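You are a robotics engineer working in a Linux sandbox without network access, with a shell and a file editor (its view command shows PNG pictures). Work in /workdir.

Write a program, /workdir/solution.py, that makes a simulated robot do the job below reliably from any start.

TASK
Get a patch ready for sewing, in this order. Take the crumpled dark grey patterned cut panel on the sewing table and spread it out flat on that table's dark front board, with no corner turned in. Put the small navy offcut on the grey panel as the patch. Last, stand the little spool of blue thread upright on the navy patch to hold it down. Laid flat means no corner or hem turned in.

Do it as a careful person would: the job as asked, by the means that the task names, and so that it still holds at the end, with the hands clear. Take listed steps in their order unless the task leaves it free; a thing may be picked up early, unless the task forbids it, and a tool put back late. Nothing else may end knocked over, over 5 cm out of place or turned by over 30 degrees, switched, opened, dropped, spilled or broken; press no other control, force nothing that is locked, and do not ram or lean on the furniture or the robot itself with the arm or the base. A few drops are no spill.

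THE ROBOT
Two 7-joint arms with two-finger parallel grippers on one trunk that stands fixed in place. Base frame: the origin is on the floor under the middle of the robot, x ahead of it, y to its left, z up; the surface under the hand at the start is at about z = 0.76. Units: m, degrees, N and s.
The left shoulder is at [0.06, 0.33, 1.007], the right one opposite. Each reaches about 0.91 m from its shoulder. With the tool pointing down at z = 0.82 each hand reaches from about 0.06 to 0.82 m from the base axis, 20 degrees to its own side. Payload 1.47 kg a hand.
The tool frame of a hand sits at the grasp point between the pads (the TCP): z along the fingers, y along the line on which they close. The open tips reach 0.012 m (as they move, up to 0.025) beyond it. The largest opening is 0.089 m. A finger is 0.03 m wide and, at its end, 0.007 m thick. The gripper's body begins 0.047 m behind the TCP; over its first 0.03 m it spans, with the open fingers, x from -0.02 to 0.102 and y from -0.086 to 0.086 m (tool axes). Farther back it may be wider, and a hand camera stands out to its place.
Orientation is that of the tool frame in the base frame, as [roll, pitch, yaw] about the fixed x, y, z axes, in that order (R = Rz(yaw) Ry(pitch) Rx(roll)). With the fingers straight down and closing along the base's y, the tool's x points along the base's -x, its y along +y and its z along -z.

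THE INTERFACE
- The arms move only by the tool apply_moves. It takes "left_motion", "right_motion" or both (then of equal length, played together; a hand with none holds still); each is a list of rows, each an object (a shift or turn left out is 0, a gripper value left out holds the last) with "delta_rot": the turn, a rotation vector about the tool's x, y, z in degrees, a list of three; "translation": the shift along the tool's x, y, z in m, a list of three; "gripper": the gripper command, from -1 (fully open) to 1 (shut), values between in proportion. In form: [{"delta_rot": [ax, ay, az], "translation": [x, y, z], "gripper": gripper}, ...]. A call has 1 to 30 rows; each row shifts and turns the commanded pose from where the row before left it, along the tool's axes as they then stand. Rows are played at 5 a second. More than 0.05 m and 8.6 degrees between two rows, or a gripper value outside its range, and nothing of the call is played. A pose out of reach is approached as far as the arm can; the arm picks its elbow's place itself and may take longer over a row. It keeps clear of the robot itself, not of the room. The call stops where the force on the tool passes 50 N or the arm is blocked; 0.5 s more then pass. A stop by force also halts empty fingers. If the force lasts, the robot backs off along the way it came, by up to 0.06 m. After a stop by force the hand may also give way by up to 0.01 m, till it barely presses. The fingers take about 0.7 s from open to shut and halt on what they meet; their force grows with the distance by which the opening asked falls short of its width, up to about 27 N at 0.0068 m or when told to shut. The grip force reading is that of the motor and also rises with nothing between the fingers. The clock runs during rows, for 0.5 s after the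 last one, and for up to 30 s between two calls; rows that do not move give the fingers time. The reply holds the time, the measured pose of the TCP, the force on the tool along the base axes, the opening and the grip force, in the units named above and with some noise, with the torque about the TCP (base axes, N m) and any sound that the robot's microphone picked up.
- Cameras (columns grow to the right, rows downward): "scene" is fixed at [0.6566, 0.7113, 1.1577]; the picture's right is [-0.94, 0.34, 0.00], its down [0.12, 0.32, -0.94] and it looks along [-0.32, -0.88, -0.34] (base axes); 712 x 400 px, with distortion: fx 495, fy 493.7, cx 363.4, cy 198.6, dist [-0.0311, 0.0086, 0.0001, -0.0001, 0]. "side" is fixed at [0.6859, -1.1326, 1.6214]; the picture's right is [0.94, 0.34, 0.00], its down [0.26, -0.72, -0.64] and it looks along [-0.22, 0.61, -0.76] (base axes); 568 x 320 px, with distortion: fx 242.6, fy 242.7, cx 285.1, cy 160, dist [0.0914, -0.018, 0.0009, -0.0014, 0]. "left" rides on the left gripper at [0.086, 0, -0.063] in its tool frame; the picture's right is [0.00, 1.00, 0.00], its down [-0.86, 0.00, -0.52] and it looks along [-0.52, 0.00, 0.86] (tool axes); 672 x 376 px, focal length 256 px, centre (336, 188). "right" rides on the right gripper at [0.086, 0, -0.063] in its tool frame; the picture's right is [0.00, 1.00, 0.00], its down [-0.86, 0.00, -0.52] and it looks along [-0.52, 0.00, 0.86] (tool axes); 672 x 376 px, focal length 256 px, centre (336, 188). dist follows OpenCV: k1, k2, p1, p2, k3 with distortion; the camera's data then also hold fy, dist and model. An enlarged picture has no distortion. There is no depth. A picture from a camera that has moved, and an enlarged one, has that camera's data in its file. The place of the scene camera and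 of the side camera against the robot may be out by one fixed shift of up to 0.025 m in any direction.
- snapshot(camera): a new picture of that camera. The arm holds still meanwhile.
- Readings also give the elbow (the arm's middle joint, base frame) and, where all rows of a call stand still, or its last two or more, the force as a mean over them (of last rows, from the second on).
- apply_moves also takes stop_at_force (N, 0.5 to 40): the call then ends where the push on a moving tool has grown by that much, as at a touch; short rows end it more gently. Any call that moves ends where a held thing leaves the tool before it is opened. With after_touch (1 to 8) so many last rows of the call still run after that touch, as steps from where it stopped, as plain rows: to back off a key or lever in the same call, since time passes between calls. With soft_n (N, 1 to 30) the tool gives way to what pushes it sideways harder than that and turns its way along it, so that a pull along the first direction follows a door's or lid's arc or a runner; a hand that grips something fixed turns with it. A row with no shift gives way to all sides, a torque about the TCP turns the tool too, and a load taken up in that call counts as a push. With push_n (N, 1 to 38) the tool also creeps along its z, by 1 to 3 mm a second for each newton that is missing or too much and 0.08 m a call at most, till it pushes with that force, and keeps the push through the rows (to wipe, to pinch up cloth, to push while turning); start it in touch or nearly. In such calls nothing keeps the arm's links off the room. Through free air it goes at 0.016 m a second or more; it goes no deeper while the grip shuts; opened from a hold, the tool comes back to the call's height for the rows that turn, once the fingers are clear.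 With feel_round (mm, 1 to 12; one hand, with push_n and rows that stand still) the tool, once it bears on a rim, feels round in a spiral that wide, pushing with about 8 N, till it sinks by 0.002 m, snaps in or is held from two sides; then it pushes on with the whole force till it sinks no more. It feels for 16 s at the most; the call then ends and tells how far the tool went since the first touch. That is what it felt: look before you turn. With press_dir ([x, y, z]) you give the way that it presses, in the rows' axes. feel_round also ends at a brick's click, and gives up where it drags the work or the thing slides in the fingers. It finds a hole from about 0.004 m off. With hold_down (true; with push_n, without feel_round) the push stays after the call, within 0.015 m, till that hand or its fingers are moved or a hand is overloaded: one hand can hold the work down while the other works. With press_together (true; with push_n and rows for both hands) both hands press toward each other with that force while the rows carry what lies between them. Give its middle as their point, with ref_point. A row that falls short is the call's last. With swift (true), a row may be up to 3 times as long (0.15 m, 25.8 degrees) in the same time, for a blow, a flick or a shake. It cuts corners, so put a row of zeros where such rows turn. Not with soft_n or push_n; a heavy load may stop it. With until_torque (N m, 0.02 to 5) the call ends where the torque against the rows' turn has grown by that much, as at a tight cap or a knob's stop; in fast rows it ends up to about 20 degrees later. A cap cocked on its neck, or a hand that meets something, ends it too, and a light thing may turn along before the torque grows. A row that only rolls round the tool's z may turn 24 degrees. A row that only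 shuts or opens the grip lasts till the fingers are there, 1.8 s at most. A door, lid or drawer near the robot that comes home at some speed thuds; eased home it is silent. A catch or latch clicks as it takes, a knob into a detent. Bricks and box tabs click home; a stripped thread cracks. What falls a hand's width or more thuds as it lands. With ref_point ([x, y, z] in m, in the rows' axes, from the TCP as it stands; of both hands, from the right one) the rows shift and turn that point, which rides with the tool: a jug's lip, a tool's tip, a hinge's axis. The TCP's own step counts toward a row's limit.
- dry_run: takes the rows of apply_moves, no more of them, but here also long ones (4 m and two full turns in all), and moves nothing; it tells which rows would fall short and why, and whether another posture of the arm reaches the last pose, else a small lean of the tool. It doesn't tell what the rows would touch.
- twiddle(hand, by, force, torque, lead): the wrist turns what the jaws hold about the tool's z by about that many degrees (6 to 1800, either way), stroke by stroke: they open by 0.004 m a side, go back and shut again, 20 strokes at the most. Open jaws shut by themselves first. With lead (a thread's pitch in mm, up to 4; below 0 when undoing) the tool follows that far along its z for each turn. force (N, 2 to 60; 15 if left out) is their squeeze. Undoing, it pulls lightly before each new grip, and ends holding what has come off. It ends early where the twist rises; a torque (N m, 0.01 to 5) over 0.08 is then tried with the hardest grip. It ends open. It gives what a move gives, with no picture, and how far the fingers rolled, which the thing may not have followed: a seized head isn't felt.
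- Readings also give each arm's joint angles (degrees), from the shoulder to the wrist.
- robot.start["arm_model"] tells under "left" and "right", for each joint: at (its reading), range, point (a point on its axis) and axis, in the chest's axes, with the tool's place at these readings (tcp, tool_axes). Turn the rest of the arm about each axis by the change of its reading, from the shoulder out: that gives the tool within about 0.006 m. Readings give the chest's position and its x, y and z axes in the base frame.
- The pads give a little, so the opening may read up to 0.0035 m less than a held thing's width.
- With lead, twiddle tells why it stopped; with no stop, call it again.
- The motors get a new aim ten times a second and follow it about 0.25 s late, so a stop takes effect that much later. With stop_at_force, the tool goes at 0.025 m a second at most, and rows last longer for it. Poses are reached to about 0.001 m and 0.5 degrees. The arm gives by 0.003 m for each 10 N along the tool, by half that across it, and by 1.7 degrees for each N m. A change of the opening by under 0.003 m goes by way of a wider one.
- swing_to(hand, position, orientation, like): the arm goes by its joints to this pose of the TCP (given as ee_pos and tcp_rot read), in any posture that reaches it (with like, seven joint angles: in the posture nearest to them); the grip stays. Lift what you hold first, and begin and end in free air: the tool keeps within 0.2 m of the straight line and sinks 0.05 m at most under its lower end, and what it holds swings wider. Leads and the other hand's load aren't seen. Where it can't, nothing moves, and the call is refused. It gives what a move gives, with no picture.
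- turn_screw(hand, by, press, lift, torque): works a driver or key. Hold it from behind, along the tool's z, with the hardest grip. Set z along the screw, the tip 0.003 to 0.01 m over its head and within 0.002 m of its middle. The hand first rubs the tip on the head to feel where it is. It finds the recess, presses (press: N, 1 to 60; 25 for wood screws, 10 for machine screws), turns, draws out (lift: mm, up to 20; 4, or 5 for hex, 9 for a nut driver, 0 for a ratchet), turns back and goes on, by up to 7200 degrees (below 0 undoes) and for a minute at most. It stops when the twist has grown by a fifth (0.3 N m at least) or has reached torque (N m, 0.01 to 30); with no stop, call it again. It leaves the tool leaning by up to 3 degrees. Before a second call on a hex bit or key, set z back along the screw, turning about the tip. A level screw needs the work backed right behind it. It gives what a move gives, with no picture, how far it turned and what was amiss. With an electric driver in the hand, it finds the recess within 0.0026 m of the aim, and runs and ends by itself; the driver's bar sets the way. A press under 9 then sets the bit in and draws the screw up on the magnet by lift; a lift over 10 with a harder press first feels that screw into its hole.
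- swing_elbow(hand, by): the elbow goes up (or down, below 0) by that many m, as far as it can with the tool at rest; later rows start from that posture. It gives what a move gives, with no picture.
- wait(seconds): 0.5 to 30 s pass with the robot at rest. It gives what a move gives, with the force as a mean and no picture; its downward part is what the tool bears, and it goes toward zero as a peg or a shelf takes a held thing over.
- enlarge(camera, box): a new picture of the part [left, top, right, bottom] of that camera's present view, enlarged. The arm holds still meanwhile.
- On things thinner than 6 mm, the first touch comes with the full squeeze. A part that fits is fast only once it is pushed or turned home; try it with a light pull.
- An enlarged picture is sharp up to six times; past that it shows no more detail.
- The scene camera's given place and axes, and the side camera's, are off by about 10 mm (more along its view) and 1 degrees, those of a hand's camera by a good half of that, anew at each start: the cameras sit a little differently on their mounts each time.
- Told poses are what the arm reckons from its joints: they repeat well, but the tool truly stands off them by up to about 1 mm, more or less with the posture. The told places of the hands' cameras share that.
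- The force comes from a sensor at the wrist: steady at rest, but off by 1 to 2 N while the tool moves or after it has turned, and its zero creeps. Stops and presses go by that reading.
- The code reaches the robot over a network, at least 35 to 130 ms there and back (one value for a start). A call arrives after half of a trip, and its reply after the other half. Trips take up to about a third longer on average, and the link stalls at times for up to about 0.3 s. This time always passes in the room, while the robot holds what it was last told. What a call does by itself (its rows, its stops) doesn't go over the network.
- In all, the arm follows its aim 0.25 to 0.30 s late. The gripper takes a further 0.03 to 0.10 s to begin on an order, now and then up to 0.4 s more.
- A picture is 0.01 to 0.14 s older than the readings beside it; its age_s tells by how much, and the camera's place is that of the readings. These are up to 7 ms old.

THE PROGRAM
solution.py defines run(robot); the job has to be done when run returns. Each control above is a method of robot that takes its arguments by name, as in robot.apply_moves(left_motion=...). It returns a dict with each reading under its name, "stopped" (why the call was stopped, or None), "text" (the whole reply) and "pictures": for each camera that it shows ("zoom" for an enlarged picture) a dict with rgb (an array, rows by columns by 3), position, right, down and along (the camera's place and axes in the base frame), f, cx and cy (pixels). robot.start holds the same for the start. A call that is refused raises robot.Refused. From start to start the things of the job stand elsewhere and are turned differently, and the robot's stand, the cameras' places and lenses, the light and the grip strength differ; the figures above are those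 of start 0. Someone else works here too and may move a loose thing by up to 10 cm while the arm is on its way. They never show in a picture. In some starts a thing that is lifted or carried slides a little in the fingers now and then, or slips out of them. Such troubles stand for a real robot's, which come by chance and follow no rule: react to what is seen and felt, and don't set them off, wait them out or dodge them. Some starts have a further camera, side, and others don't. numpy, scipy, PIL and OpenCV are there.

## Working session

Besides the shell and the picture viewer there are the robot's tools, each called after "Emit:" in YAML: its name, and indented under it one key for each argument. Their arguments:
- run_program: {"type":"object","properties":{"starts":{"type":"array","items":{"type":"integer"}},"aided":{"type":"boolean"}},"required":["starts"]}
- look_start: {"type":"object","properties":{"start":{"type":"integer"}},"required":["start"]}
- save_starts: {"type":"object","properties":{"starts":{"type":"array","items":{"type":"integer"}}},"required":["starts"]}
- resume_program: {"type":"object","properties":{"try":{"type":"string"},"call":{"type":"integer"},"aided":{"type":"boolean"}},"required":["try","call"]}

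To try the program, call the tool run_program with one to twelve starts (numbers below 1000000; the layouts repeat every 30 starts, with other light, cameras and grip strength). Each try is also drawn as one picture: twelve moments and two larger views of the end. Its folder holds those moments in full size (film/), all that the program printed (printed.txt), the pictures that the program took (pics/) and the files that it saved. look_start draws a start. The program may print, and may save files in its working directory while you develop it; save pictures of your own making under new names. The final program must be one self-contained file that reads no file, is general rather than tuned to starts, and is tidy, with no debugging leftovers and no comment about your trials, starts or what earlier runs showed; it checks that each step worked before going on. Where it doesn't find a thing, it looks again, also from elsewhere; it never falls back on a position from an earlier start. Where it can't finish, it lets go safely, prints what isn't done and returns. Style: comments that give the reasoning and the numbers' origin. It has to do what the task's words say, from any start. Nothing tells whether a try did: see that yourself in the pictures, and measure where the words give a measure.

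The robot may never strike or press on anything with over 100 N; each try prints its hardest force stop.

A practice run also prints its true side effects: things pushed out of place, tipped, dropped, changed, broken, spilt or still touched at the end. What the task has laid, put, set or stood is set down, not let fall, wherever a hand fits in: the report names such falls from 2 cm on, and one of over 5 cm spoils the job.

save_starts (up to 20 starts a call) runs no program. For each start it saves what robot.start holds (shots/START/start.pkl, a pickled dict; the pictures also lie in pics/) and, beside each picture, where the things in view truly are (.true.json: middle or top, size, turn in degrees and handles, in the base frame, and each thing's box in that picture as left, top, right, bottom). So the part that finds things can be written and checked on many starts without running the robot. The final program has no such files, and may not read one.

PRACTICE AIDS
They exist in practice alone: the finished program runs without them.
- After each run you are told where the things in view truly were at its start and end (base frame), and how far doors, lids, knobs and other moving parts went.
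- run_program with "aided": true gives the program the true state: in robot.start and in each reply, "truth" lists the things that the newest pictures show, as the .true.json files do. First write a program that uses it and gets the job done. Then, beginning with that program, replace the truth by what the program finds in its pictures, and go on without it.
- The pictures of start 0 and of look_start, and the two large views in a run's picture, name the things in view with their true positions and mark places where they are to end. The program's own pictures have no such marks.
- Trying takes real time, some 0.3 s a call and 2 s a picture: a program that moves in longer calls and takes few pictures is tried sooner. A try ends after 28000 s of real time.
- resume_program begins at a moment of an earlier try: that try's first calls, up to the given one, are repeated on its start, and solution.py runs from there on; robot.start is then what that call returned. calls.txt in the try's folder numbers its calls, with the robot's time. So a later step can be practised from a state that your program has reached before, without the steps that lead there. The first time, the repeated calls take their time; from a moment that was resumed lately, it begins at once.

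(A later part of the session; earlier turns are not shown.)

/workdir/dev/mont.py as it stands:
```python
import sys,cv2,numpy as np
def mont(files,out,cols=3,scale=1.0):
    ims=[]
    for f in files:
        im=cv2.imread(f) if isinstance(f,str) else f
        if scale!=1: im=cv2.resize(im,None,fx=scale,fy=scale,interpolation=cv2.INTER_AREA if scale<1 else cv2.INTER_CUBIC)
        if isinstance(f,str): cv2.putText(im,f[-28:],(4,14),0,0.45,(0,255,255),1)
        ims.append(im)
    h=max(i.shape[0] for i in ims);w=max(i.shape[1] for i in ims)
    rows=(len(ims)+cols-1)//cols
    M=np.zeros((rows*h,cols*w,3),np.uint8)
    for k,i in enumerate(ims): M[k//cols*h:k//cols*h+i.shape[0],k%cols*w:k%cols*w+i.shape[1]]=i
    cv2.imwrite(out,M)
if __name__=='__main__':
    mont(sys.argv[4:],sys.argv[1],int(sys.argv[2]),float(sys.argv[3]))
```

View /tmp/m.png

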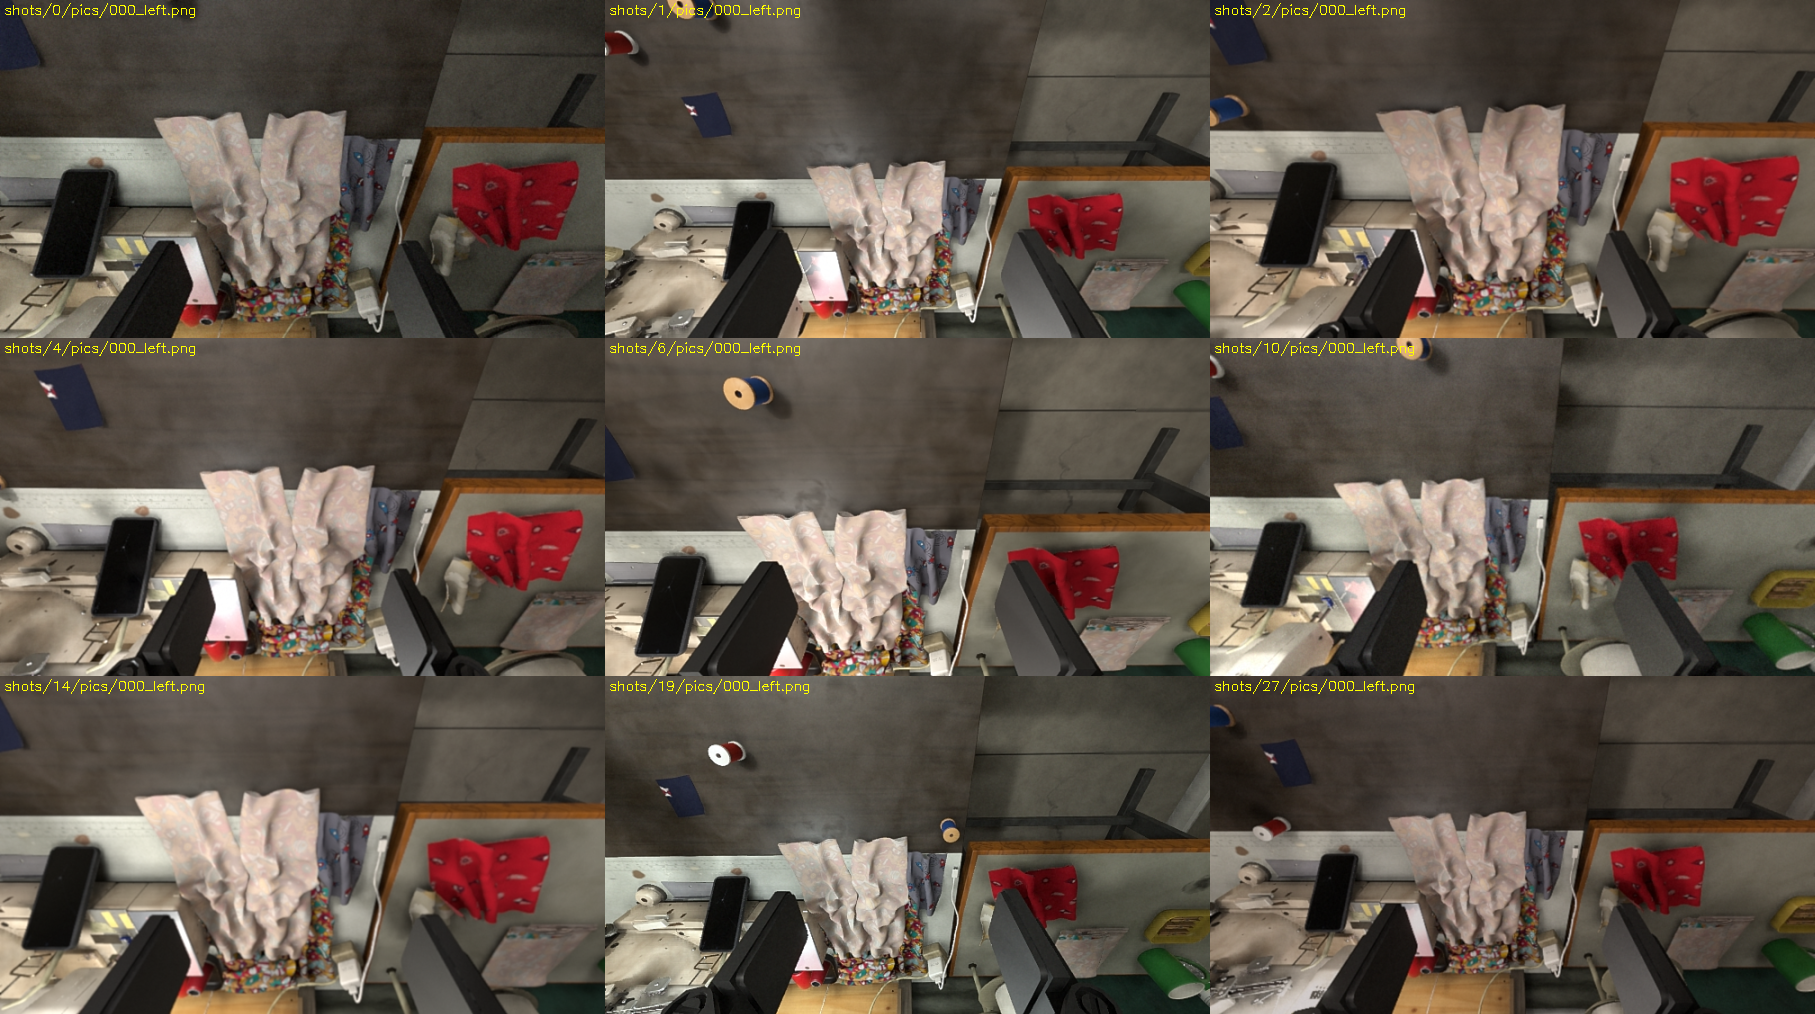

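View /tmp/m2.png

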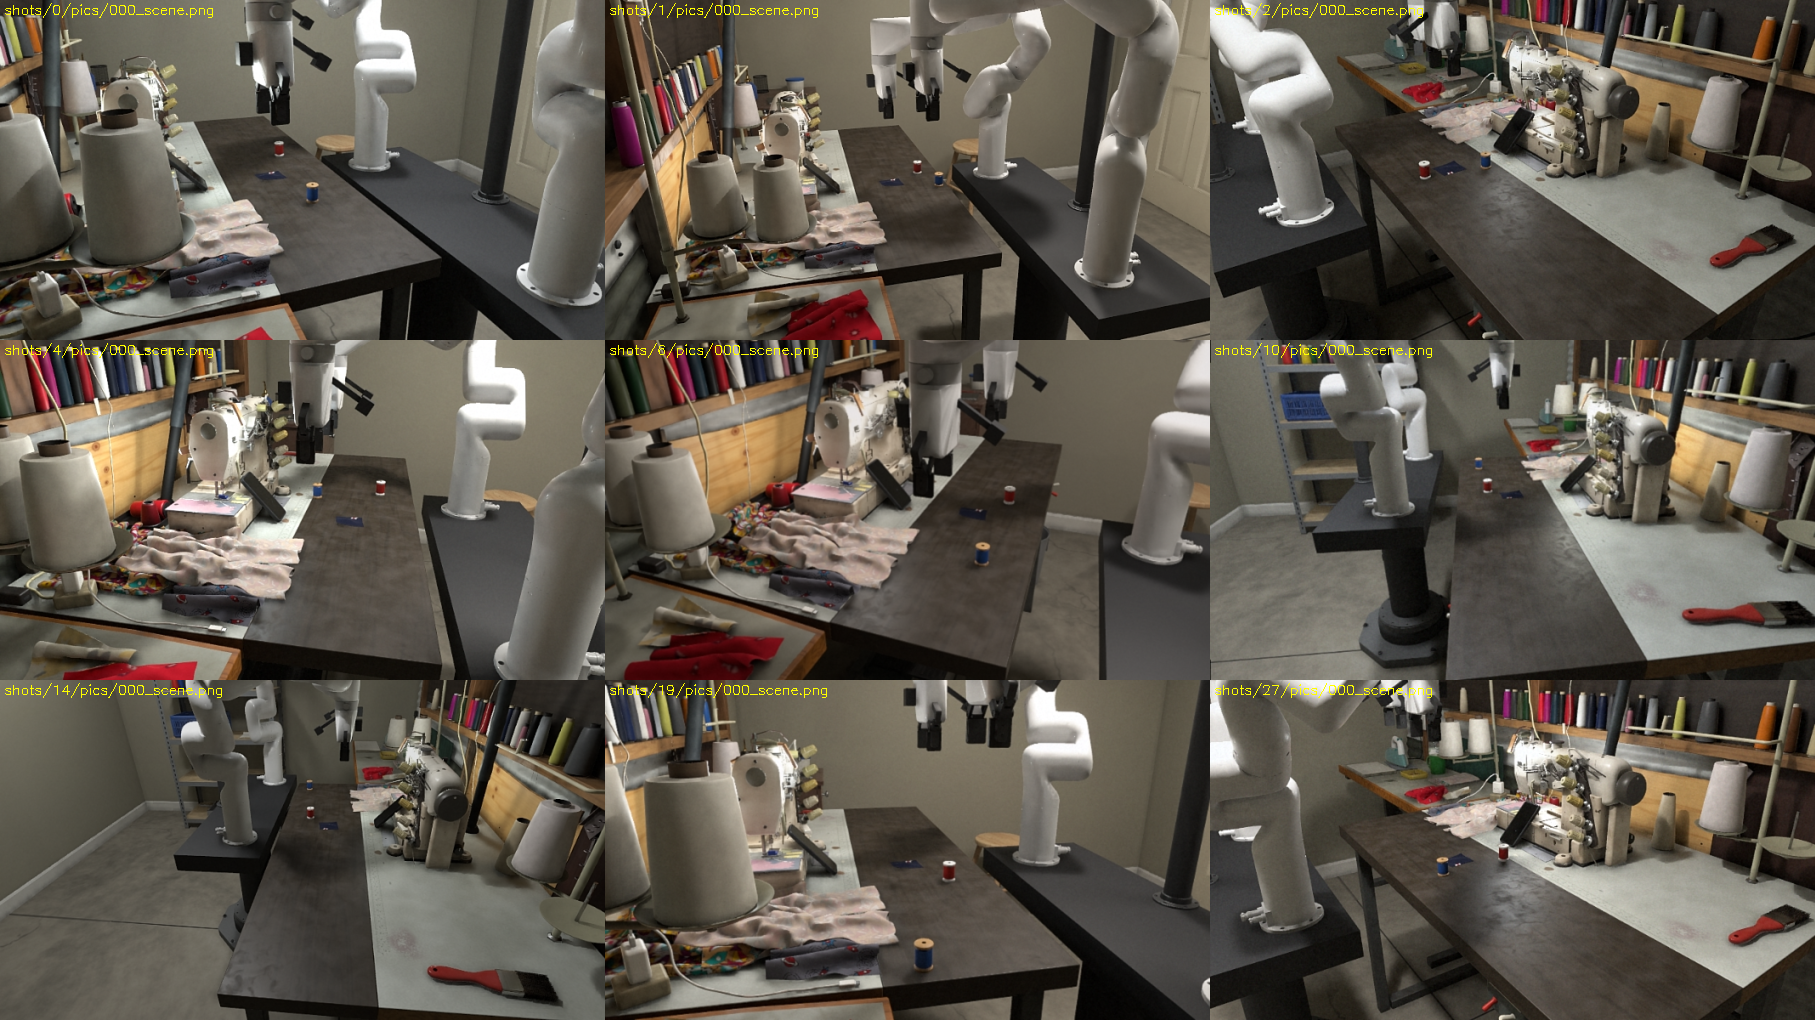

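```bash
cd /workdir; cat > dev/lib.py <<'E'
import numpy as np, cv2, pickle, json
from scipy.spatial.transform import Rotation as Rot, Slerp

DOWN = np.diag([-1.0, 1.0, -1.0])
def tool(yaw=0.0, lean=0.0, roll=0.0):
    """Fingers down, turned by yaw about the vertical; lean>0 swings the fingertips toward the camera side (camera looks more downward)."""
    return Rot.from_euler('z', yaw, degrees=True).as_matrix() @ DOWN @ Rot.from_euler('y', lean, degrees=True).as_matrix() @ Rot.from_euler('x', roll, degrees=True).as_matrix()

class R_:
    def __init__(s, robot):
        s.robot = robot; s.last = robot.start; s.n = 0; s.truth={}
        s.upd(robot.start)
    def upd(s, r):
        if 'left_ee_pos' in r: s.last = r
        for t in r.get('truth', []) if isinstance(r.get('truth', []), list) else r['truth']['things']:
            s.truth[t['name']] = t
        return r
    def pose(s, h):
        return np.array(s.last[h + '_ee_pos']), Rot.from_euler('xyz', s.last[h + '_tcp_rot'], degrees=True).as_matrix()
    def rows(s, p0, R0, way, step=0.04, turn=7.5):
        rows = []
        for w in way:
            p, R, g = w[:3]
            p = p0 if p is None else np.array(p, float); R = R0 if R is None else R
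            rv = Rot.from_matrix(R0.T @ R).as_rotvec(degrees=True)
            n = w[3] if len(w) > 3 else int(max(1, np.ceil(np.linalg.norm(p - p0) / step), np.ceil(np.linalg.norm(rv) / turn)))
            Rk = R0
            for k in range(n):
                row = {'translation': (Rk.T @ (p - p0) / n).tolist(), 'delta_rot': (rv / n).tolist()}
                if g is not None: row['gripper'] = float(g)
                rows.append(row); Rk = Rk @ Rot.from_rotvec(rv / n, degrees=True).as_matrix()
            p0, R0 = p, R
        return rows
    def path(s, h, way, step=0.04, turn=7.5, **kw):
        rows = s.rows(*s.pose(h), way, step, turn)
        for k in range(0, len(rows), 30):
            r = s.upd(s.robot.apply_moves(**{h + '_motion': rows[k:k + 30]}, **kw))
            if r['stopped']: break
        print('%.1f' % r['t'], h, r[h + '_ee_pos'], r[h + '_tcp_rot'], 'F', r[h + '_wrist_force'], 'gap', r[h + '_finger_gap'], r[h+'_grasp_force'], 'STOP' if r['stopped'] else '', r['stopped'] or '', list(r['pictures']))
        return r
    def move(s, h, p=None, R=None, g=None, **kw):
        return s.path(h, [(p, R, g)], **kw)
    def snap(s, cam, name=None, box=None):
        r = s.upd(s.robot.snapshot(camera=cam) if box is None else s.robot.enlarge(camera=cam, box=box))
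        pic = r['pictures'][cam if box is None else 'zoom']
        s.n += 1
        pickle.dump((pic, r.get('truth')), open('%02d_%s.pkl' % (s.n, name or cam), 'wb'))
        return pic
    def show(s, *names):
        for n in names:
            t = dict(s.truth.get(n, {})); t.pop('box', None); t.pop('corners', None); print('   T', t)
def project(pic, P):
    d = np.asarray(P, float) - pic['position']
    z = d @ pic['along']
    x, y = d @ pic['right'] / z, d @ pic['down'] / z
    if 'dist' in pic:
        k1, k2, p1, p2, k3 = pic['dist']; r2 = x * x + y * y
        q = 1 + r2 * (k1 + r2 * (k2 + r2 * k3))
        x, y = x * q + 2 * p1 * x * y + p2 * (r2 + 2 * x * x), y * q + p1 * (r2 + 2 * y * y) + 2 * p2 * x * y
    return np.stack([pic['cx'] + pic['f'] * x, pic['cy'] + pic.get('fy', pic['f']) * y], -1)
def boxat(pic, P, r):
    u, v = project(pic, P); d = (np.array(P) - pic['position']) @ pic['along']; w = r * pic['f'] / d
    H, W = pic['rgb'].shape[:2]
    return [int(max(0, u - w)), int(max(0, v - w * .6)), int(min(W, u + w)), int(min(H, v + w * .6))]
E
cat > dev/e1.py <<'E'
def run(robot):
    b = R_(robot)
    print(robot.start.keys(), type(robot.start.get('truth')))
    sc = robot.start['pictures']['scene']
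    b.snap('scene', box=boxat(sc, [0.58, 0.13, 0.77], 0.12))
    r = b.move('left', [0.47, 0.13, 0.90], tool(0, 15))
    print(r['text'])
    b.snap('left')
    b.snap('left', box=[200, 80, 472, 300])
    b.move('left', [0.45, 0.13, 0.83], tool(0, -10))
    b.snap('left')
    b.snap('left', box=[200, 80, 472, 300])
    b.move('left', [0.33, 0.0, 1.0], tool(0, 31))
    b.snap('left')
    b.snap('scene')
    b.move('right', [0.38, -0.29, 0.84], tool(0, 0))
    b.snap('right')
    b.snap('scene', box=boxat(sc, [0.38, -0.29, 0.82], 0.17))
E
cat dev/lib.py dev/e1.py > solution.py
```

```text
(no output)
```

Emit:
run_program:
  starts: [0]
  aided: true

```text
start 0: the program ran to its end; ended at 8 s after 13 calls; force stops 0; side effects: none; picture: runs/003_start0/film.png
truly, at the start (base frame, m): grey cut panel middle [0.582, 0.131, 0.769], its own corners [[0.505, 0.182, 0.76], [0.5, 0.08, 0.76], [0.653, 0.084, 0.76], [0.665, 0.165, 0.761]], 59% lying open; dark front board top [0.355, -0.41, 0.76], turned -90.0 degrees; navy offcut middle [0.38, -0.292, 0.761], its own corners [[0.341, -0.264, 0.76], [0.349, -0.323, 0.761], [0.418, -0.321, 0.76], [0.41, -0.263, 0.767]], 100% lying open; thread spool middle [0.334, -0.098, 0.781], turned -67.0 degrees; left needle tension knob middle [0.608, -0.453, 1.031], turned to 90.0 degrees (shut 0.0, open 180.0); pair of shorts middle [0.64, -0.014, 0.773], its own corners (two of the hem, then the upper outer ends) [[0.463, 0.1, 0.762], [0.475, -0.155, 0.763], [0.81, -0.078, 0.792], [0.812, 0.074, 0.778]], the middle of its top edge [0.807, -0.004, 0.768], 67% lying open; phone connector middle [0.553, 0.201, 0.763], turned -90.0 degrees; oil filler lid middle [0.686, -0.335, 1.058], turned to -0.0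 degrees (shut 0.0, open 110.0); middle needle tension knob middle [0.608, -0.475, 0.979], turned to 90.0 degrees (shut 0.0, open 180.0); small printed cut panel middle [0.685, 0.057, 0.768], its own corners [[0.616, 0.111, 0.791], [0.602, 0.006, 0.76], [0.755, 0.014, 0.761], [0.756, 0.137, 0.773]], 60% lying open; foot pressure knob middle [0.702, -0.199, 1.074], turned to 90.0 degrees (shut 0.0, open 180.0); phone middle [0.605, -0.274, 0.818], turned 90.0 degrees; large thread cone middle [0.687, 0.302, 1.004], turned -90.0 degrees; needle bar middle [0.688, -0.202, 0.883], slid to 0.0 (shut 0.0, open 0.018); right needle tension knob middle [0.614, -0.495, 0.936], turned to 90.0 degrees (shut 0.0, open 180.0); thread spool middle [0.305, -0.46, 0.781], turned -90.0 degrees
truly, at the end (base frame, m): grey cut panel middle [0.582, 0.131, 0.769], its own corners [[0.505, 0.182, 0.76], [0.5, 0.08, 0.76], [0.653, 0.084, 0.76], [0.665, 0.165, 0.761]], 59% lying open; dark front board top [0.355, -0.41, 0.76], turned -90.0 degrees; navy offcut middle [0.38, -0.292, 0.761], its own corners [[0.341, -0.264, 0.76], [0.349, -0.323, 0.761], [0.418, -0.321, 0.76], [0.41, -0.263, 0.767]], 100% lying open; thread spool middle [0.334, -0.098, 0.781], turned -67.0 degrees; thread spool middle [0.305, -0.46, 0.781], turned -90.0 degrees; phone middle [0.605, -0.274, 0.818], turned 90.0 degrees; folded steel cover middle [0.593, -0.378, 0.764], turned -90.0 degrees; looper cover door middle [0.626, -0.396, 0.812], turned to -0.0 degrees (shut 0.0, open 80.0); looper tension knob middle [0.604, -0.515, 0.851], turned to 90.0 degrees (shut 0.0, open 180.0); spreader tension knob middle [0.613, -0.508, 0.889], turned to 90.0 degrees (shut 0.0, open 180.0); middle needle tension knob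 middle [0.608, -0.475, 0.979], turned to 90.0 degrees (shut 0.0, open 180.0); right needle tension knob middle [0.614, -0.495, 0.936], turned to 90.0 degrees (shut 0.0, open 180.0); left needle tension knob middle [0.608, -0.453, 1.031], turned to 90.0 degrees (shut 0.0, open 180.0); oil filler lid middle [0.686, -0.335, 1.058], turned to -0.0 degrees (shut 0.0, open 110.0); phone connector middle [0.553, 0.201, 0.763], turned -90.0 degrees; pair of shorts middle [0.64, -0.014, 0.773], its own corners (two of the hem, then the upper outer ends) [[0.463, 0.1, 0.762], [0.475, -0.155, 0.763], [0.81, -0.078, 0.792], [0.812, 0.074, 0.778]], the middle of its top edge [0.807, -0.004, 0.768], 67% lying open
truly, parts that move: left needle tension knob turns from 0 (shut) to 180 (open) degrees: 90 at the start, 90 to 90 on the way, 90 at the end; oil filler lid turns from 0 (shut) to 110 (open) degrees: -0 at the start, -0 to -0 on the way, -0 at the end; middle needle tension knob turns from 0 (shut) to 180 (open) degrees: 90 at the start, 90 to 90 on the way, 90 at the end; foot pressure knob turns from 0 (shut) to 180 (open) degrees: 90 at the start, 90 to 90 on the way, 90 at the end; needle bar slides from 0 (shut) to 18 (open) mm: 0 at the start, 0 to 0 on the way, 0 at the end; right needle tension knob turns from 0 (shut) to 180 (open) degrees: 90 at the start, 90 to 90 on the way, 90 at the end; looper cover door turns from 0 (shut) to 80 (open) degrees: -0 at the start, -0 to -0 on the way, -0 at the end; spreader tension knob turns from 0 (shut) to 180 (open) degrees: 90 at the start, 90 to 90 on the way, 90 at the end
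dict_keys(['stopped', 'text', 't', 'left_ee_pos', 'left_tcp_rot', 'left_wrist_force', 'left_moment', 'left_finger_gap', 'left_grasp_force', 'left_joint angles', 'left_elbow', 'right_ee_pos', 'right_tcp_rot', 'right_wrist_force', 'right_moment', 'right_finger_gap', 'right_grasp_force', 'right_joint angles', 'right_elbow', 'chest position', 'chest axes', 'truth', 'pictures', 'arm_model']) <class 'list'>
1.6 left [0.4695, 0.1297, 0.9004] [179.9, -15.1, 179.9] F [-0.2, -0.9, 0.7] gap 0.0889 0.1   []
t: 1.6
left_ee_pos: [0.4695, 0.1297, 0.9004]
left_tcp_rot: [179.9, -15.1, 179.9]
left_wrist_force: [-0.2, -0.9, 0.7]
left_moment: [0.12, -0.03, -0.03]
left_finger_gap: 0.0889
left_grasp_force: 0.1
left_joint angles: [16.7, 12.2, 7.0, 111.5, 4.7, 70.3, -158.5]
left_elbow: [0.1661, 0.2911, 1.2821]
right_ee_pos: [0.3777, -0.2677, 1.07]
right_tcp_rot: [-180.0, 0.1, -180.0]
right_wrist_force: [0.0, -0.4, -0.2]
right_moment: [0.06, 0.0, 0.0]
right_finger_gap: 0.0889
right_grasp_force: 0.1
right_joint angles: [72.8, -45.6, -40.7, 126.3, -27.8, 91.3, -139.0]
right_elbow: [0.0389, -0.5139, 1.2398]
left joints allow a turn about the tool's z of: [20.0, -340.0]
chest position: [0.0001, 0.0, 1.0069]
chest axes: [[1.0, 0.0001, 0.0], [-0.0001, 1.0, 0.0], [0.0, 0.0, 1.0]]
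3.4 left [0.4506, 0.1304, 0.8298] [180.0, 10.0, -179.8] F [0.0, 0.3, -0.3] gap 0.0889 0.0   []
5.8 left [0.3296, 0.0004, 1.0004] [-179.8, -30.7, 179.8] F [-0.1, 0.2, 0.9] gap 0.0889 0.0   []
7.9 right [0.3793, -0.2895, 0.8404] [180.0, -0.1, 180.0] F [-0.3, -0.3, 0.3] gap 0.0889 0.1   []
```

```bash
cd /workdir; ls -R runs/003_start0; cat runs/003_start0/calls.txt | cut -c1-200; python3 dev/mont.py /tmp/m.png 3 0.9 runs/003_start0/pics/*.png; python3 -c "
import cv2,glob
for f in sorted(glob.glob('runs/003_start0/pics/*.png')): print(f,cv2.imread(f).shape)"
```

```text
runs/003_start0:
01_scene.pkl
02_left.pkl
03_left.pkl
04_left.pkl
05_left.pkl
06_left.pkl
07_scene.pkl
08_right.pkl
09_scene.pkl
calls.txt
film
film.png
pics
printed.txt
solution.py

runs/003_start0/film:
00_0s.png
01_0s.png
02_6s.png
03_6s.png
04_6s.png
05_6s.png
06_6s.png
07_6s.png
08_6s.png
09_6s.png
10_8s.png
11_8s.png

runs/003_start0/pics:
000_left.json
000_left.png
000_right.json
000_right.png
000_scene.json
000_scene.png
000_side.json
000_side.png
001_zoom.json
001_zoom.png
003_left.json
003_left.png
004_zoom.json
004_zoom.png
006_left.json
006_left.png
007_zoom.json
007_zoom.png
010_left.json
010_left.png
011_scene.json
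011_scene.png
013_right.json
013_right.png
014_zoom.json
014_zoom.png
1 0.1 s enlarge
2 1.6 s apply_moves
3 1.7 s snapshot
4 1.8 s enlarge
5 3.4 s apply_moves
6 3.5 s snapshot
7 3.6 s enlarge
8 5.8 s apply_moves
9 5.9 s snapshot
10 6.0 s snapshot
11 7.9 s apply_moves
12 8.0 s snapshot
13 8.2 s enlarge
runs/003_start0/pics/000_left.png (376, 672, 3)
runs/003_start0/pics/000_right.png (376, 672, 3)
runs/003_start0/pics/000_scene.png (400, 712, 3)
runs/003_start0/pics/000_side.png (320, 568, 3)
runs/003_start0/pics/001_zoom.png (398, 712, 3)
runs/003_start0/pics/003_left.png (376, 672, 3)
runs/003_start0/pics/004_zoom.png (376, 672, 3)
runs/003_start0/pics/006_left.png (376, 672, 3)
runs/003_start0/pics/007_zoom.png (376, 672, 3)
runs/003_start0/pics/010_left.png (376, 672, 3)
runs/003_start0/pics/011_scene.png (400, 712, 3)
runs/003_start0/pics/013_right.png (376, 672, 3)
runs/003_start0/pics/014_zoom.png (398, 712, 3)
```

View /tmp/m.png

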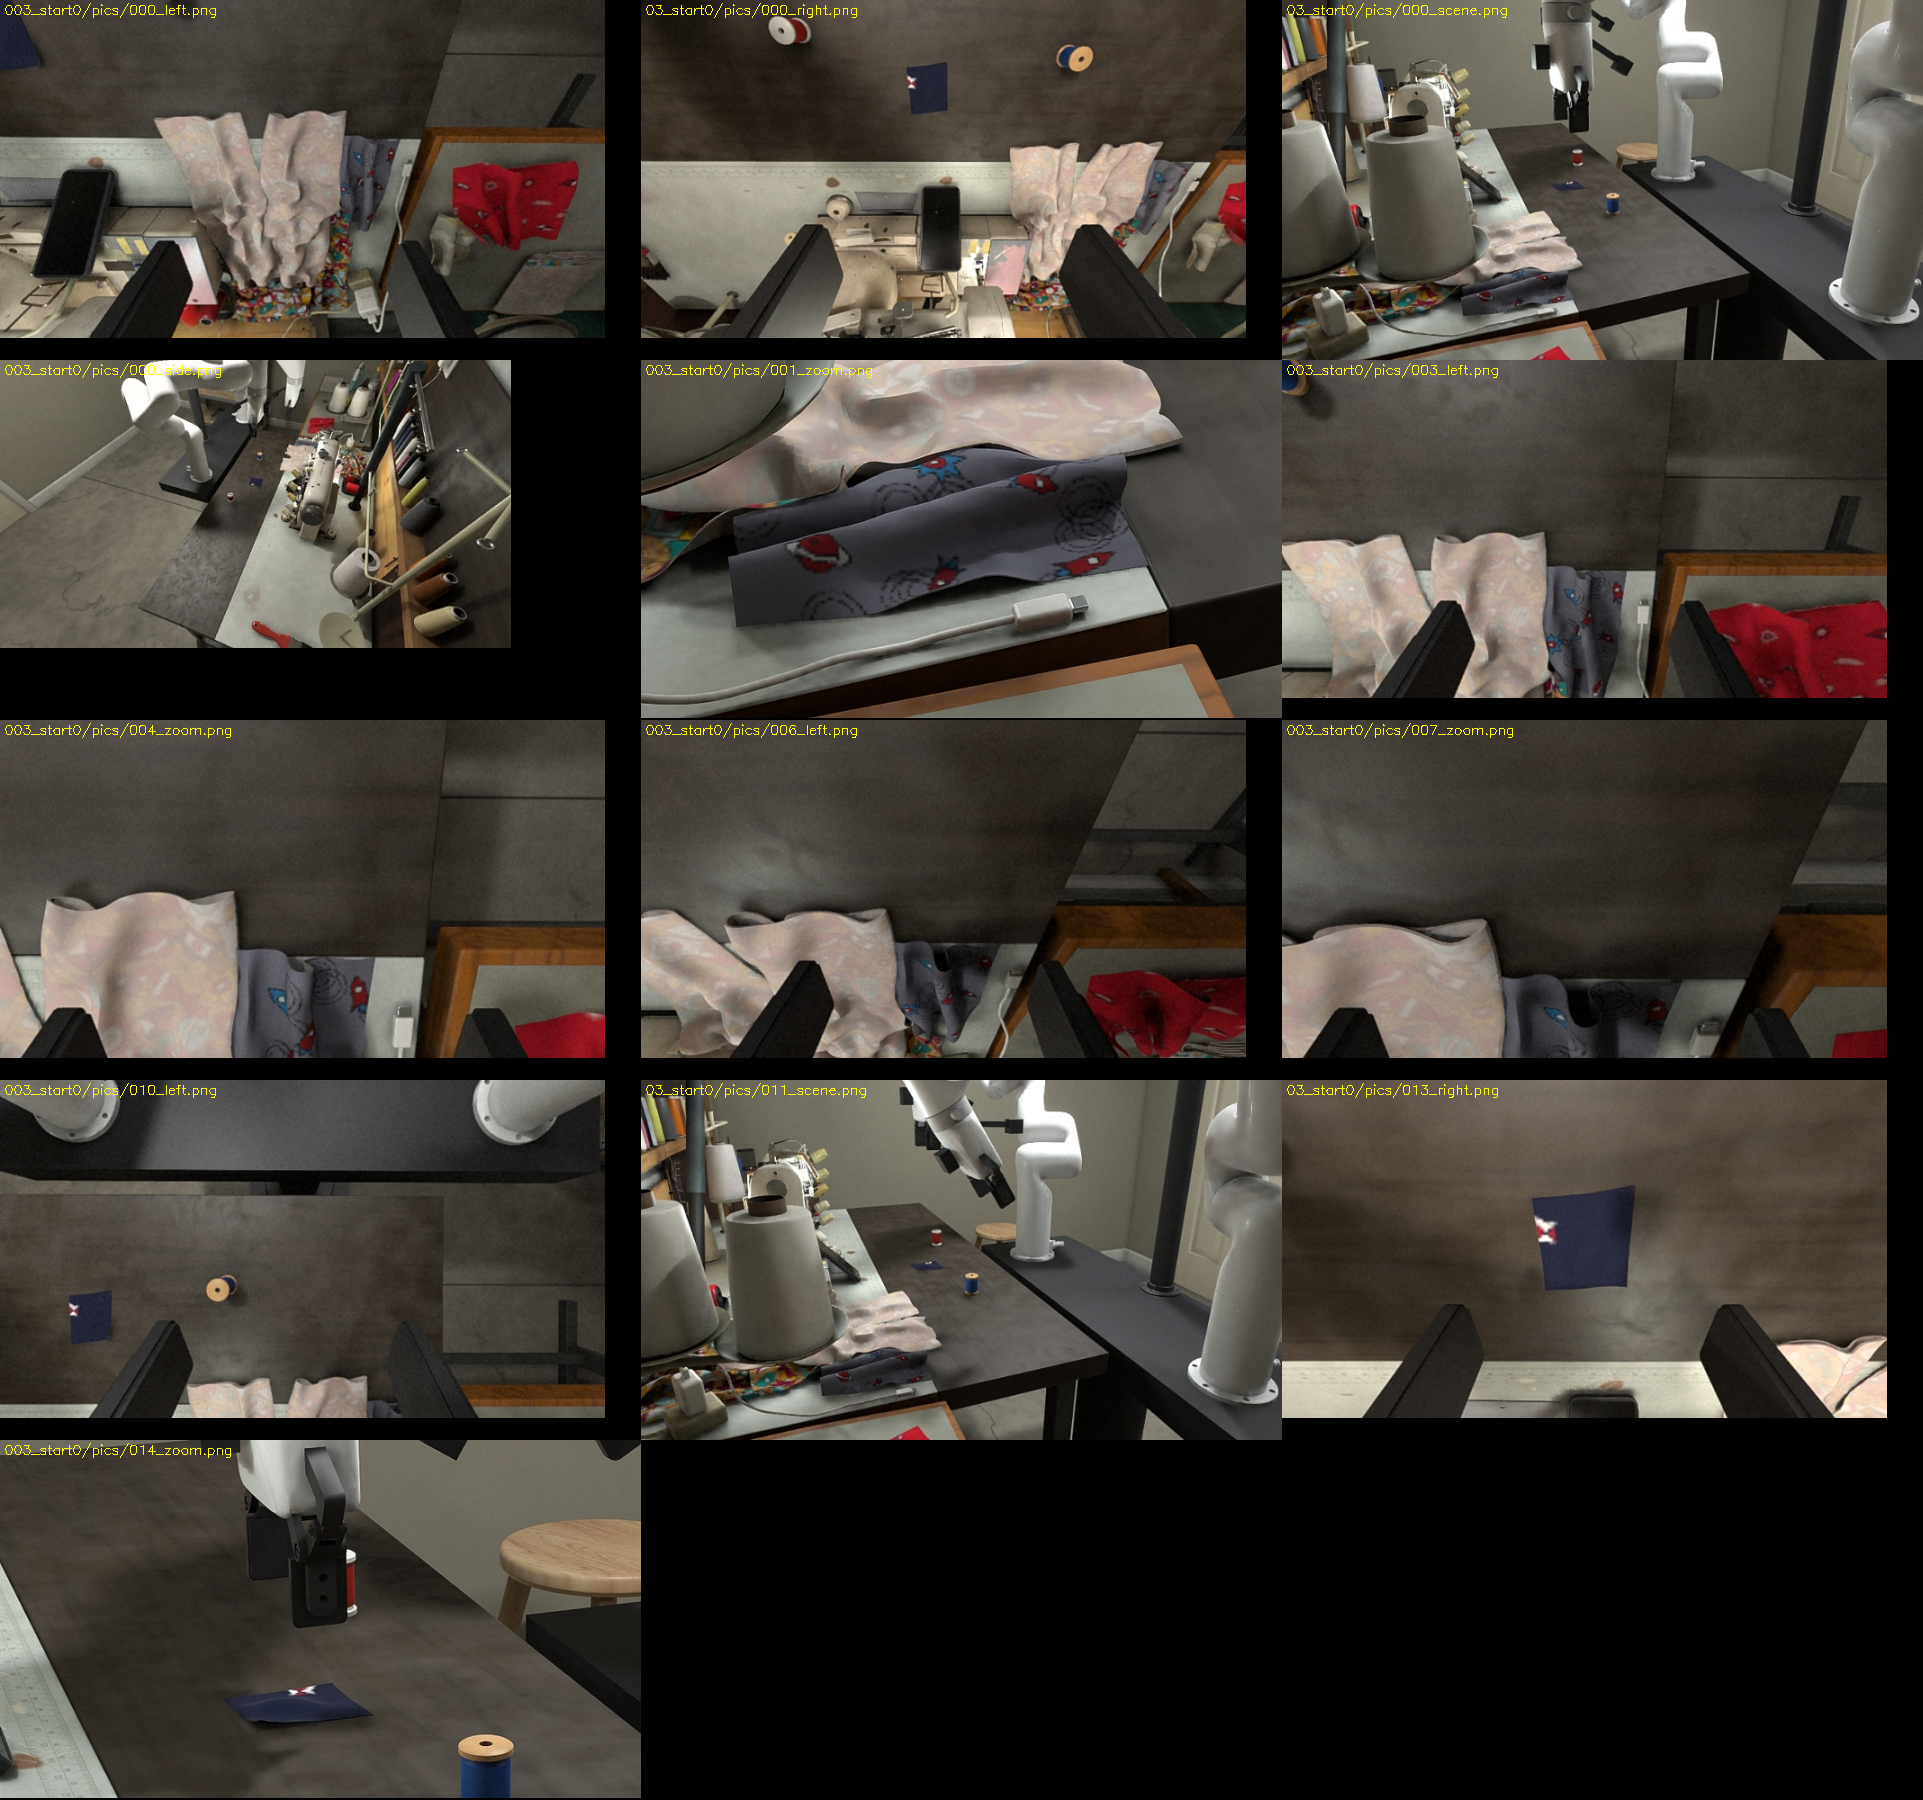

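```bash
cd /workdir; cat > dev/e2.py <<'E'
def G(gap): return 1 - 2 * gap / 0.089
def run(robot):
    b = R_(robot)
    sc = robot.start['pictures']['scene']
    def look(P, r=0.17):
        b.snap('scene', box=boxat(sc, P, r)); b.show('grey cut panel')
    x, y = 0.522, 0.293
    b.move('left', [x, y, 0.85], tool(0, 0), G(0.04))
    b.snap('left')
    r = b.move('left', [x, y, 0.775], tool(0, 0), stop_at_force=3)
    print(r['text'], r.get('truth'))
    look([x, y, 0.78])
    p, R = b.pose('left')
    b.path('left', [(p + [0, 0, 0.006], None, None), (None, None, 1, 5)])
    look([x, y, 0.78])
    b.move('left', [x - 0.03, y, 0.85], step=0.015)
    look([x, y, 0.8])
    b.move('left', [x - 0.08, y - 0.02, 0.98], step=0.02)
    look([x - 0.05, y, 0.87], 0.25)
    b.move('left', [x - 0.08, y - 0.1, 0.98], step=0.02)
    look([x - 0.08, y - 0.1, 0.87], 0.25)
    b.snap('left')
    b.path('left', [([0.42, y - 0.1, 0.92], None, None), ([0.35, y - 0.1, 0.84], None, None), ([0.28, y - 0.1, 0.795], None, None)], step=0.015)
    look([0.35, y - 0.1, 0.78])
    b.path('left', [(None, None, G(0.05), 4), ([0.28, y - 0.1, 0.86], None, None), ([0.35, y - 0.1, 0.92], tool(0, 5), None)], step=0.02)
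    look([0.35, y - 0.1, 0.78])
    b.snap('left')
    b.show('pair of shorts', 'small printed cut panel')
E
cat dev/lib.py dev/e2.py > solution.py
```

```text
(no output)
```

Emit:
run_program:
  starts: [4]
  aided: true

```text
start 4: the program ran to its end; ended at 23 s after 18 calls; force stops 0; side effects: none; picture: runs/004_start4/film.png
truly, at the start (base frame, m): grey cut panel middle [0.582, 0.281, 0.769], its own corners [[0.505, 0.332, 0.76], [0.5, 0.23, 0.76], [0.653, 0.234, 0.76], [0.665, 0.315, 0.761]], 59% lying open; dark front board top [0.355, -0.26, 0.76], turned -90.0 degrees; navy offcut middle [0.38, -0.142, 0.761], its own corners [[0.341, -0.114, 0.76], [0.349, -0.173, 0.761], [0.418, -0.171, 0.76], [0.41, -0.113, 0.767]], 100% lying open; thread spool middle [0.492, -0.312, 0.781], turned 175.0 degrees; left needle tension knob middle [0.608, -0.303, 1.031], turned to 90.0 degrees (shut 0.0, open 180.0); middle needle tension knob middle [0.608, -0.325, 0.979], turned to 90.0 degrees (shut 0.0, open 180.0); right needle tension knob middle [0.614, -0.345, 0.936], turned to 90.0 degrees (shut 0.0, open 180.0); spreader tension knob middle [0.613, -0.358, 0.889], turned to 90.0 degrees (shut 0.0, open 180.0); oil filler lid middle [0.686, -0.185, 1.058], turned to -0.0 degrees (shut 0.0, open 110.0); phone middle [0.605, -0.124, 0.818], turned 90.0 degrees; looper cover door middle [0.626, -0.246, 0.812], turned to -0.0 degrees (shut 0.0, open 80.0); looper tension knob middle [0.604, -0.365, 0.851], turned to 90.0 degrees (shut 0.0, open 180.0); folded steel cover middle [0.593, -0.228, 0.764], turned -90.0 degrees; thread spool middle [0.305, -0.381, 0.781], turned -90.0 degrees; needle bar middle [0.688, -0.052,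 0.883], slid to 0.0 (shut 0.0, open 0.018); foot pressure knob middle [0.702, -0.049, 1.074], turned to 90.0 degrees (shut 0.0, open 180.0)
truly, at the end (base frame, m): grey cut panel middle [0.338, 0.197, 0.767], its own corners [[0.269, 0.235, 0.76], [0.283, 0.186, 0.76], [0.426, 0.15, 0.764], [0.38, 0.284, 0.76]], 65% lying open; dark front board top [0.355, -0.26, 0.76], turned -90.0 degrees; navy offcut middle [0.38, -0.142, 0.761], its own corners [[0.341, -0.114, 0.76], [0.349, -0.173, 0.761], [0.418, -0.171, 0.76], [0.41, -0.113, 0.767]], 100% lying open; thread spool middle [0.492, -0.312, 0.781], turned 175.0 degrees; left needle tension knob middle [0.608, -0.303, 1.031], turned to 90.0 degrees (shut 0.0, open 180.0); middle needle tension knob middle [0.608, -0.325, 0.979], turned to 90.0 degrees (shut 0.0, open 180.0); right needle tension knob middle [0.614, -0.345, 0.936], turned to 90.0 degrees (shut 0.0, open 180.0); spreader tension knob middle [0.613, -0.358, 0.889], turned to 90.0 degrees (shut 0.0, open 180.0); oil filler lid middle [0.686, -0.185, 1.058], turned to -0.0 degrees (shut 0.0, open 110.0); phone middle [0.605, -0.124, 0.818], turned 90.0 degrees; looper cover door middle [0.626, -0.246, 0.812], turned to -0.0 degrees (shut 0.0, open 80.0); looper tension knob middle [0.604, -0.365, 0.851], turned to 90.0 degrees (shut 0.0, open 180.0); folded steel cover middle [0.593, -0.228, 0.764], turned -90.0 degrees; phone connector middle [0.553, 0.351, 0.763], turned -90.0 degrees; thread spool middle [0.305, -0.381, 0.781], turned -90.0 degrees; needle bar middle [0.688, -0.052, 0.883], slid to 0.0 (shut 0.0, open 0.018)
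truly, parts that move: left needle tension knob turns from 0 (shut) to 180 (open) degrees: 90 at the start, 90 to 90 on the way, 90 at the end; middle needle tension knob turns from 0 (shut) to 180 (open) degrees: 90 at the start, 90 to 90 on the way, 90 at the end; right needle tension knob turns from 0 (shut) to 180 (open) degrees: 90 at the start, 90 to 90 on the way, 90 at the end; spreader tension knob turns from 0 (shut) to 180 (open) degrees: 90 at the start, 90 to 90 on the way, 90 at the end; oil filler lid turns from 0 (shut) to 110 (open) degrees: -0 at the start, -0 to -0 on the way, -0 at the end; looper cover door turns from 0 (shut) to 80 (open) degrees: -0 at the start, -0 to -0 on the way, -0 at the end; looper tension knob turns from 0 (shut) to 180 (open) degrees: 90 at the start, 90 to 90 on the way, 90 at the end; needle bar slides from 0 (shut) to 18 (open) mm: 0 at the start, 0 to 0 on the way, 0 at the end
w': -0.0, 'shut_open': [0.0, 80.0]}]
   T {'name': 'grey cut panel', 'centre': [0.582, 0.281, 0.769], 'top_z': 0.786, 'own_corners': [[0.505, 0.332, 0.76], [0.5, 0.23, 0.76], [0.653, 0.234, 0.76], [0.665, 0.316, 0.761]], 'lies_open': 0.59}
8.3 left [0.5216, 0.2927, 0.7916] [180.0, 0.1, 179.9] F [-0.2, -0.2, 0.0] gap 0.002 28.2   []
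   T {'name': 'grey cut panel', 'centre': [0.582, 0.285, 0.768], 'top_z': 0.789, 'own_corners': [[0.504, 0.33, 0.76], [0.499, 0.238, 0.76], [0.653, 0.234, 0.76], [0.665, 0.32, 0.76]], 'lies_open': 0.58}
10.1 left [0.4914, 0.293, 0.8499] [180.0, 0.1, 179.9] F [0.1, 0.0, -0.2] gap 0.002 28.1   []
   T {'name': 'grey cut panel', 'centre': [0.54, 0.298, 0.795], 'top_z': 0.847, 'own_corners': [[0.477, 0.305, 0.784], [0.465, 0.277, 0.771], [0.614, 0.265, 0.761], [0.588, 0.352, 0.76]], 'lies_open': 0.34}
12.5 left [0.444, 0.2725, 0.9802] [180.0, 0.1, 179.9] F [-0.5, -0.4, 0.2] gap 0.002 27.3   []
   T {'name': 'grey cut panel', 'centre': [0.48, 0.277, 0.919], 'top_z': 0.977, 'own_corners': [[0.429, 0.299, 0.924], [0.417, 0.255, 0.902], [0.519, 0.235, 0.857], [0.519, 0.32, 0.869]], 'lies_open': 0.28}
14.1 left [0.4415, 0.1932, 0.9805] [180.0, 0.1, 179.9] F [-0.2, -0.1, 0.3] gap 0.002 28.0   []
   T {'name': 'grey cut panel', 'centre': [0.477, 0.2, 0.919], 'top_z': 0.977, 'own_corners': [[0.426, 0.218, 0.922], [0.415, 0.175, 0.902], [0.515, 0.164, 0.854], [0.511, 0.246, 0.869]], 'lies_open': 0.27}
18.9 left [0.2798, 0.1934, 0.7954] [180.0, 0.1, 179.9] F [-0.1, -0.1, -0.1] gap 0.002 28.3   []
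   T {'name': 'grey cut panel', 'centre': [0.339, 0.201, 0.768], 'top_z': 0.792, 'own_corners': [[0.268, 0.231, 0.767], [0.289, 0.205, 0.76], [0.422, 0.147, 0.763], [0.383, 0.283, 0.76]], 'lies_open': 0.58}
22.7 left [0.3501, 0.1933, 0.9195] [-179.9, -5.2, -179.7] F [-0.4, -0.7, 0.0] gap 0.0496 0.1   []
   T {'name': 'grey cut panel', 'centre': [0.338, 0.197, 0.767], 'top_z': 0.79, 'own_corners': [[0.269, 0.235, 0.76], [0.283, 0.186, 0.76], [0.426, 0.15, 0.764], [0.38, 0.284, 0.76]], 'lies_open': 0.65}
   T {'name': 'pair of shorts', 'centre': [0.64, 0.136, 0.773], 'top_z': 0.801, 'own_corners': [[0.461, 0.249, 0.762], [0.476, -0.005, 0.763], [0.81, 0.072, 0.792], [0.812, 0.224, 0.778]], 'lies_open': 0.68, 'neck': [0.807, 0.146, 0.768]}
   T {'name': 'small printed cut panel', 'centre': [0.685, 0.209, 0.767], 'top_z': 0.782, 'own_corners': [[0.605, 0.279, 0.763], [0.602, 0.156, 0.76], [0.755, 0.164, 0.761], [0.758, 0.286, 0.773]], 'lies_open': 0.64}
```

```bash
cd /workdir; head -30 runs/004_start4/printed.txt | cut -c1-250 | grep -v '^right\|^chest'; python3 dev/mont.py /tmp/m.png 3 0.85 $(ls runs/004_start4/pics/*.png | grep -v /000_)
```

```text
2.1 left [0.5219, 0.2933, 0.8503] [180.0, 0.1, 180.0] F [0.0, 0.1, 0.0] gap 0.0405 0.1   []
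5.9 left [0.5218, 0.293, 0.7857] [180.0, 0.1, 180.0] F [0.2, 0.1, 1.1] gap 0.0405 0.1 STOP stopped in row 2 (left hand): the force on the tool changed by as much as was asked; the commanded pose now lies on the row's line, as far along as the tool go
t: 5.9
left_ee_pos: [0.5218, 0.293, 0.7857]
left_tcp_rot: [180.0, 0.1, 180.0]
left_wrist_force: [0.2, 0.1, 1.1]
left_moment: [0.02, -0.01, 0.01]
left_finger_gap: 0.0405
left_grasp_force: 0.1
left_joint angles: [4.6, 16.2, 0.0, 130.0, 0.0, 33.7, -175.4]
left_elbow: [0.1919, 0.3188, 1.2742]
left joints allow a turn about the tool's z of: [0.0, -360.0]
stopped in row 2 (left hand): the force on the tool changed by as much as was asked; the commanded pose now lies on the row's line, as far along as the tool got [{'name': 'grey cut panel', 'centre': [0.582, 0.281, 0.769], 'corners': [[0.665, 0.316, 0
   T {'name': 'grey cut panel', 'centre': [0.582, 0.281, 0.769], 'top_z': 0.786, 'own_corners': [[0.505, 0.332, 0.76], [0.5, 0.23, 0.76], [0.653, 0.234, 0.76], [0.665, 0.316, 0.761]], 'lies_open': 0.59}
8.3 left [0.5216, 0.2927, 0.7916] [180.0, 0.1, 179.9] F [-0.2, -0.2, 0.0] gap 0.002 28.2   []
   T {'name': 'grey cut panel', 'centre': [0.582, 0.285, 0.768], 'top_z': 0.789, 'own_corners': [[0.504, 0.33, 0.76], [0.499, 0.238, 0.76], [0.653, 0.234, 0.76], [0.665, 0.32, 0.76]], 'lies_open': 0.58}
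10.1 left [0.4914, 0.293, 0.8499] [180.0, 0.1, 179.9] F [0.1, 0.0, -0.2] gap 0.002 28.1   []
   T {'name': 'grey cut panel', 'centre': [0.54, 0.298, 0.795], 'top_z': 0.847, 'own_corners': [[0.477, 0.305, 0.784], [0.465, 0.277, 0.771], [0.614, 0.265, 0.761], [0.588, 0.352, 0.76]], 'lies_open': 0.34}
12.5 left [0.444, 0.2725, 0.9802] [180.0, 0.1, 179.9] F [-0.5, -0.4, 0.2] gap 0.002 27.3   []
   T {'name': 'grey cut panel', 'centre': [0.48, 0.277, 0.919], 'top_z': 0.977, 'own_corners': [[0.429, 0.299, 0.924], [0.417, 0.255, 0.902], [0.519, 0.235, 0.857], [0.519, 0.32, 0.869]], 'lies_open': 0.28}
```

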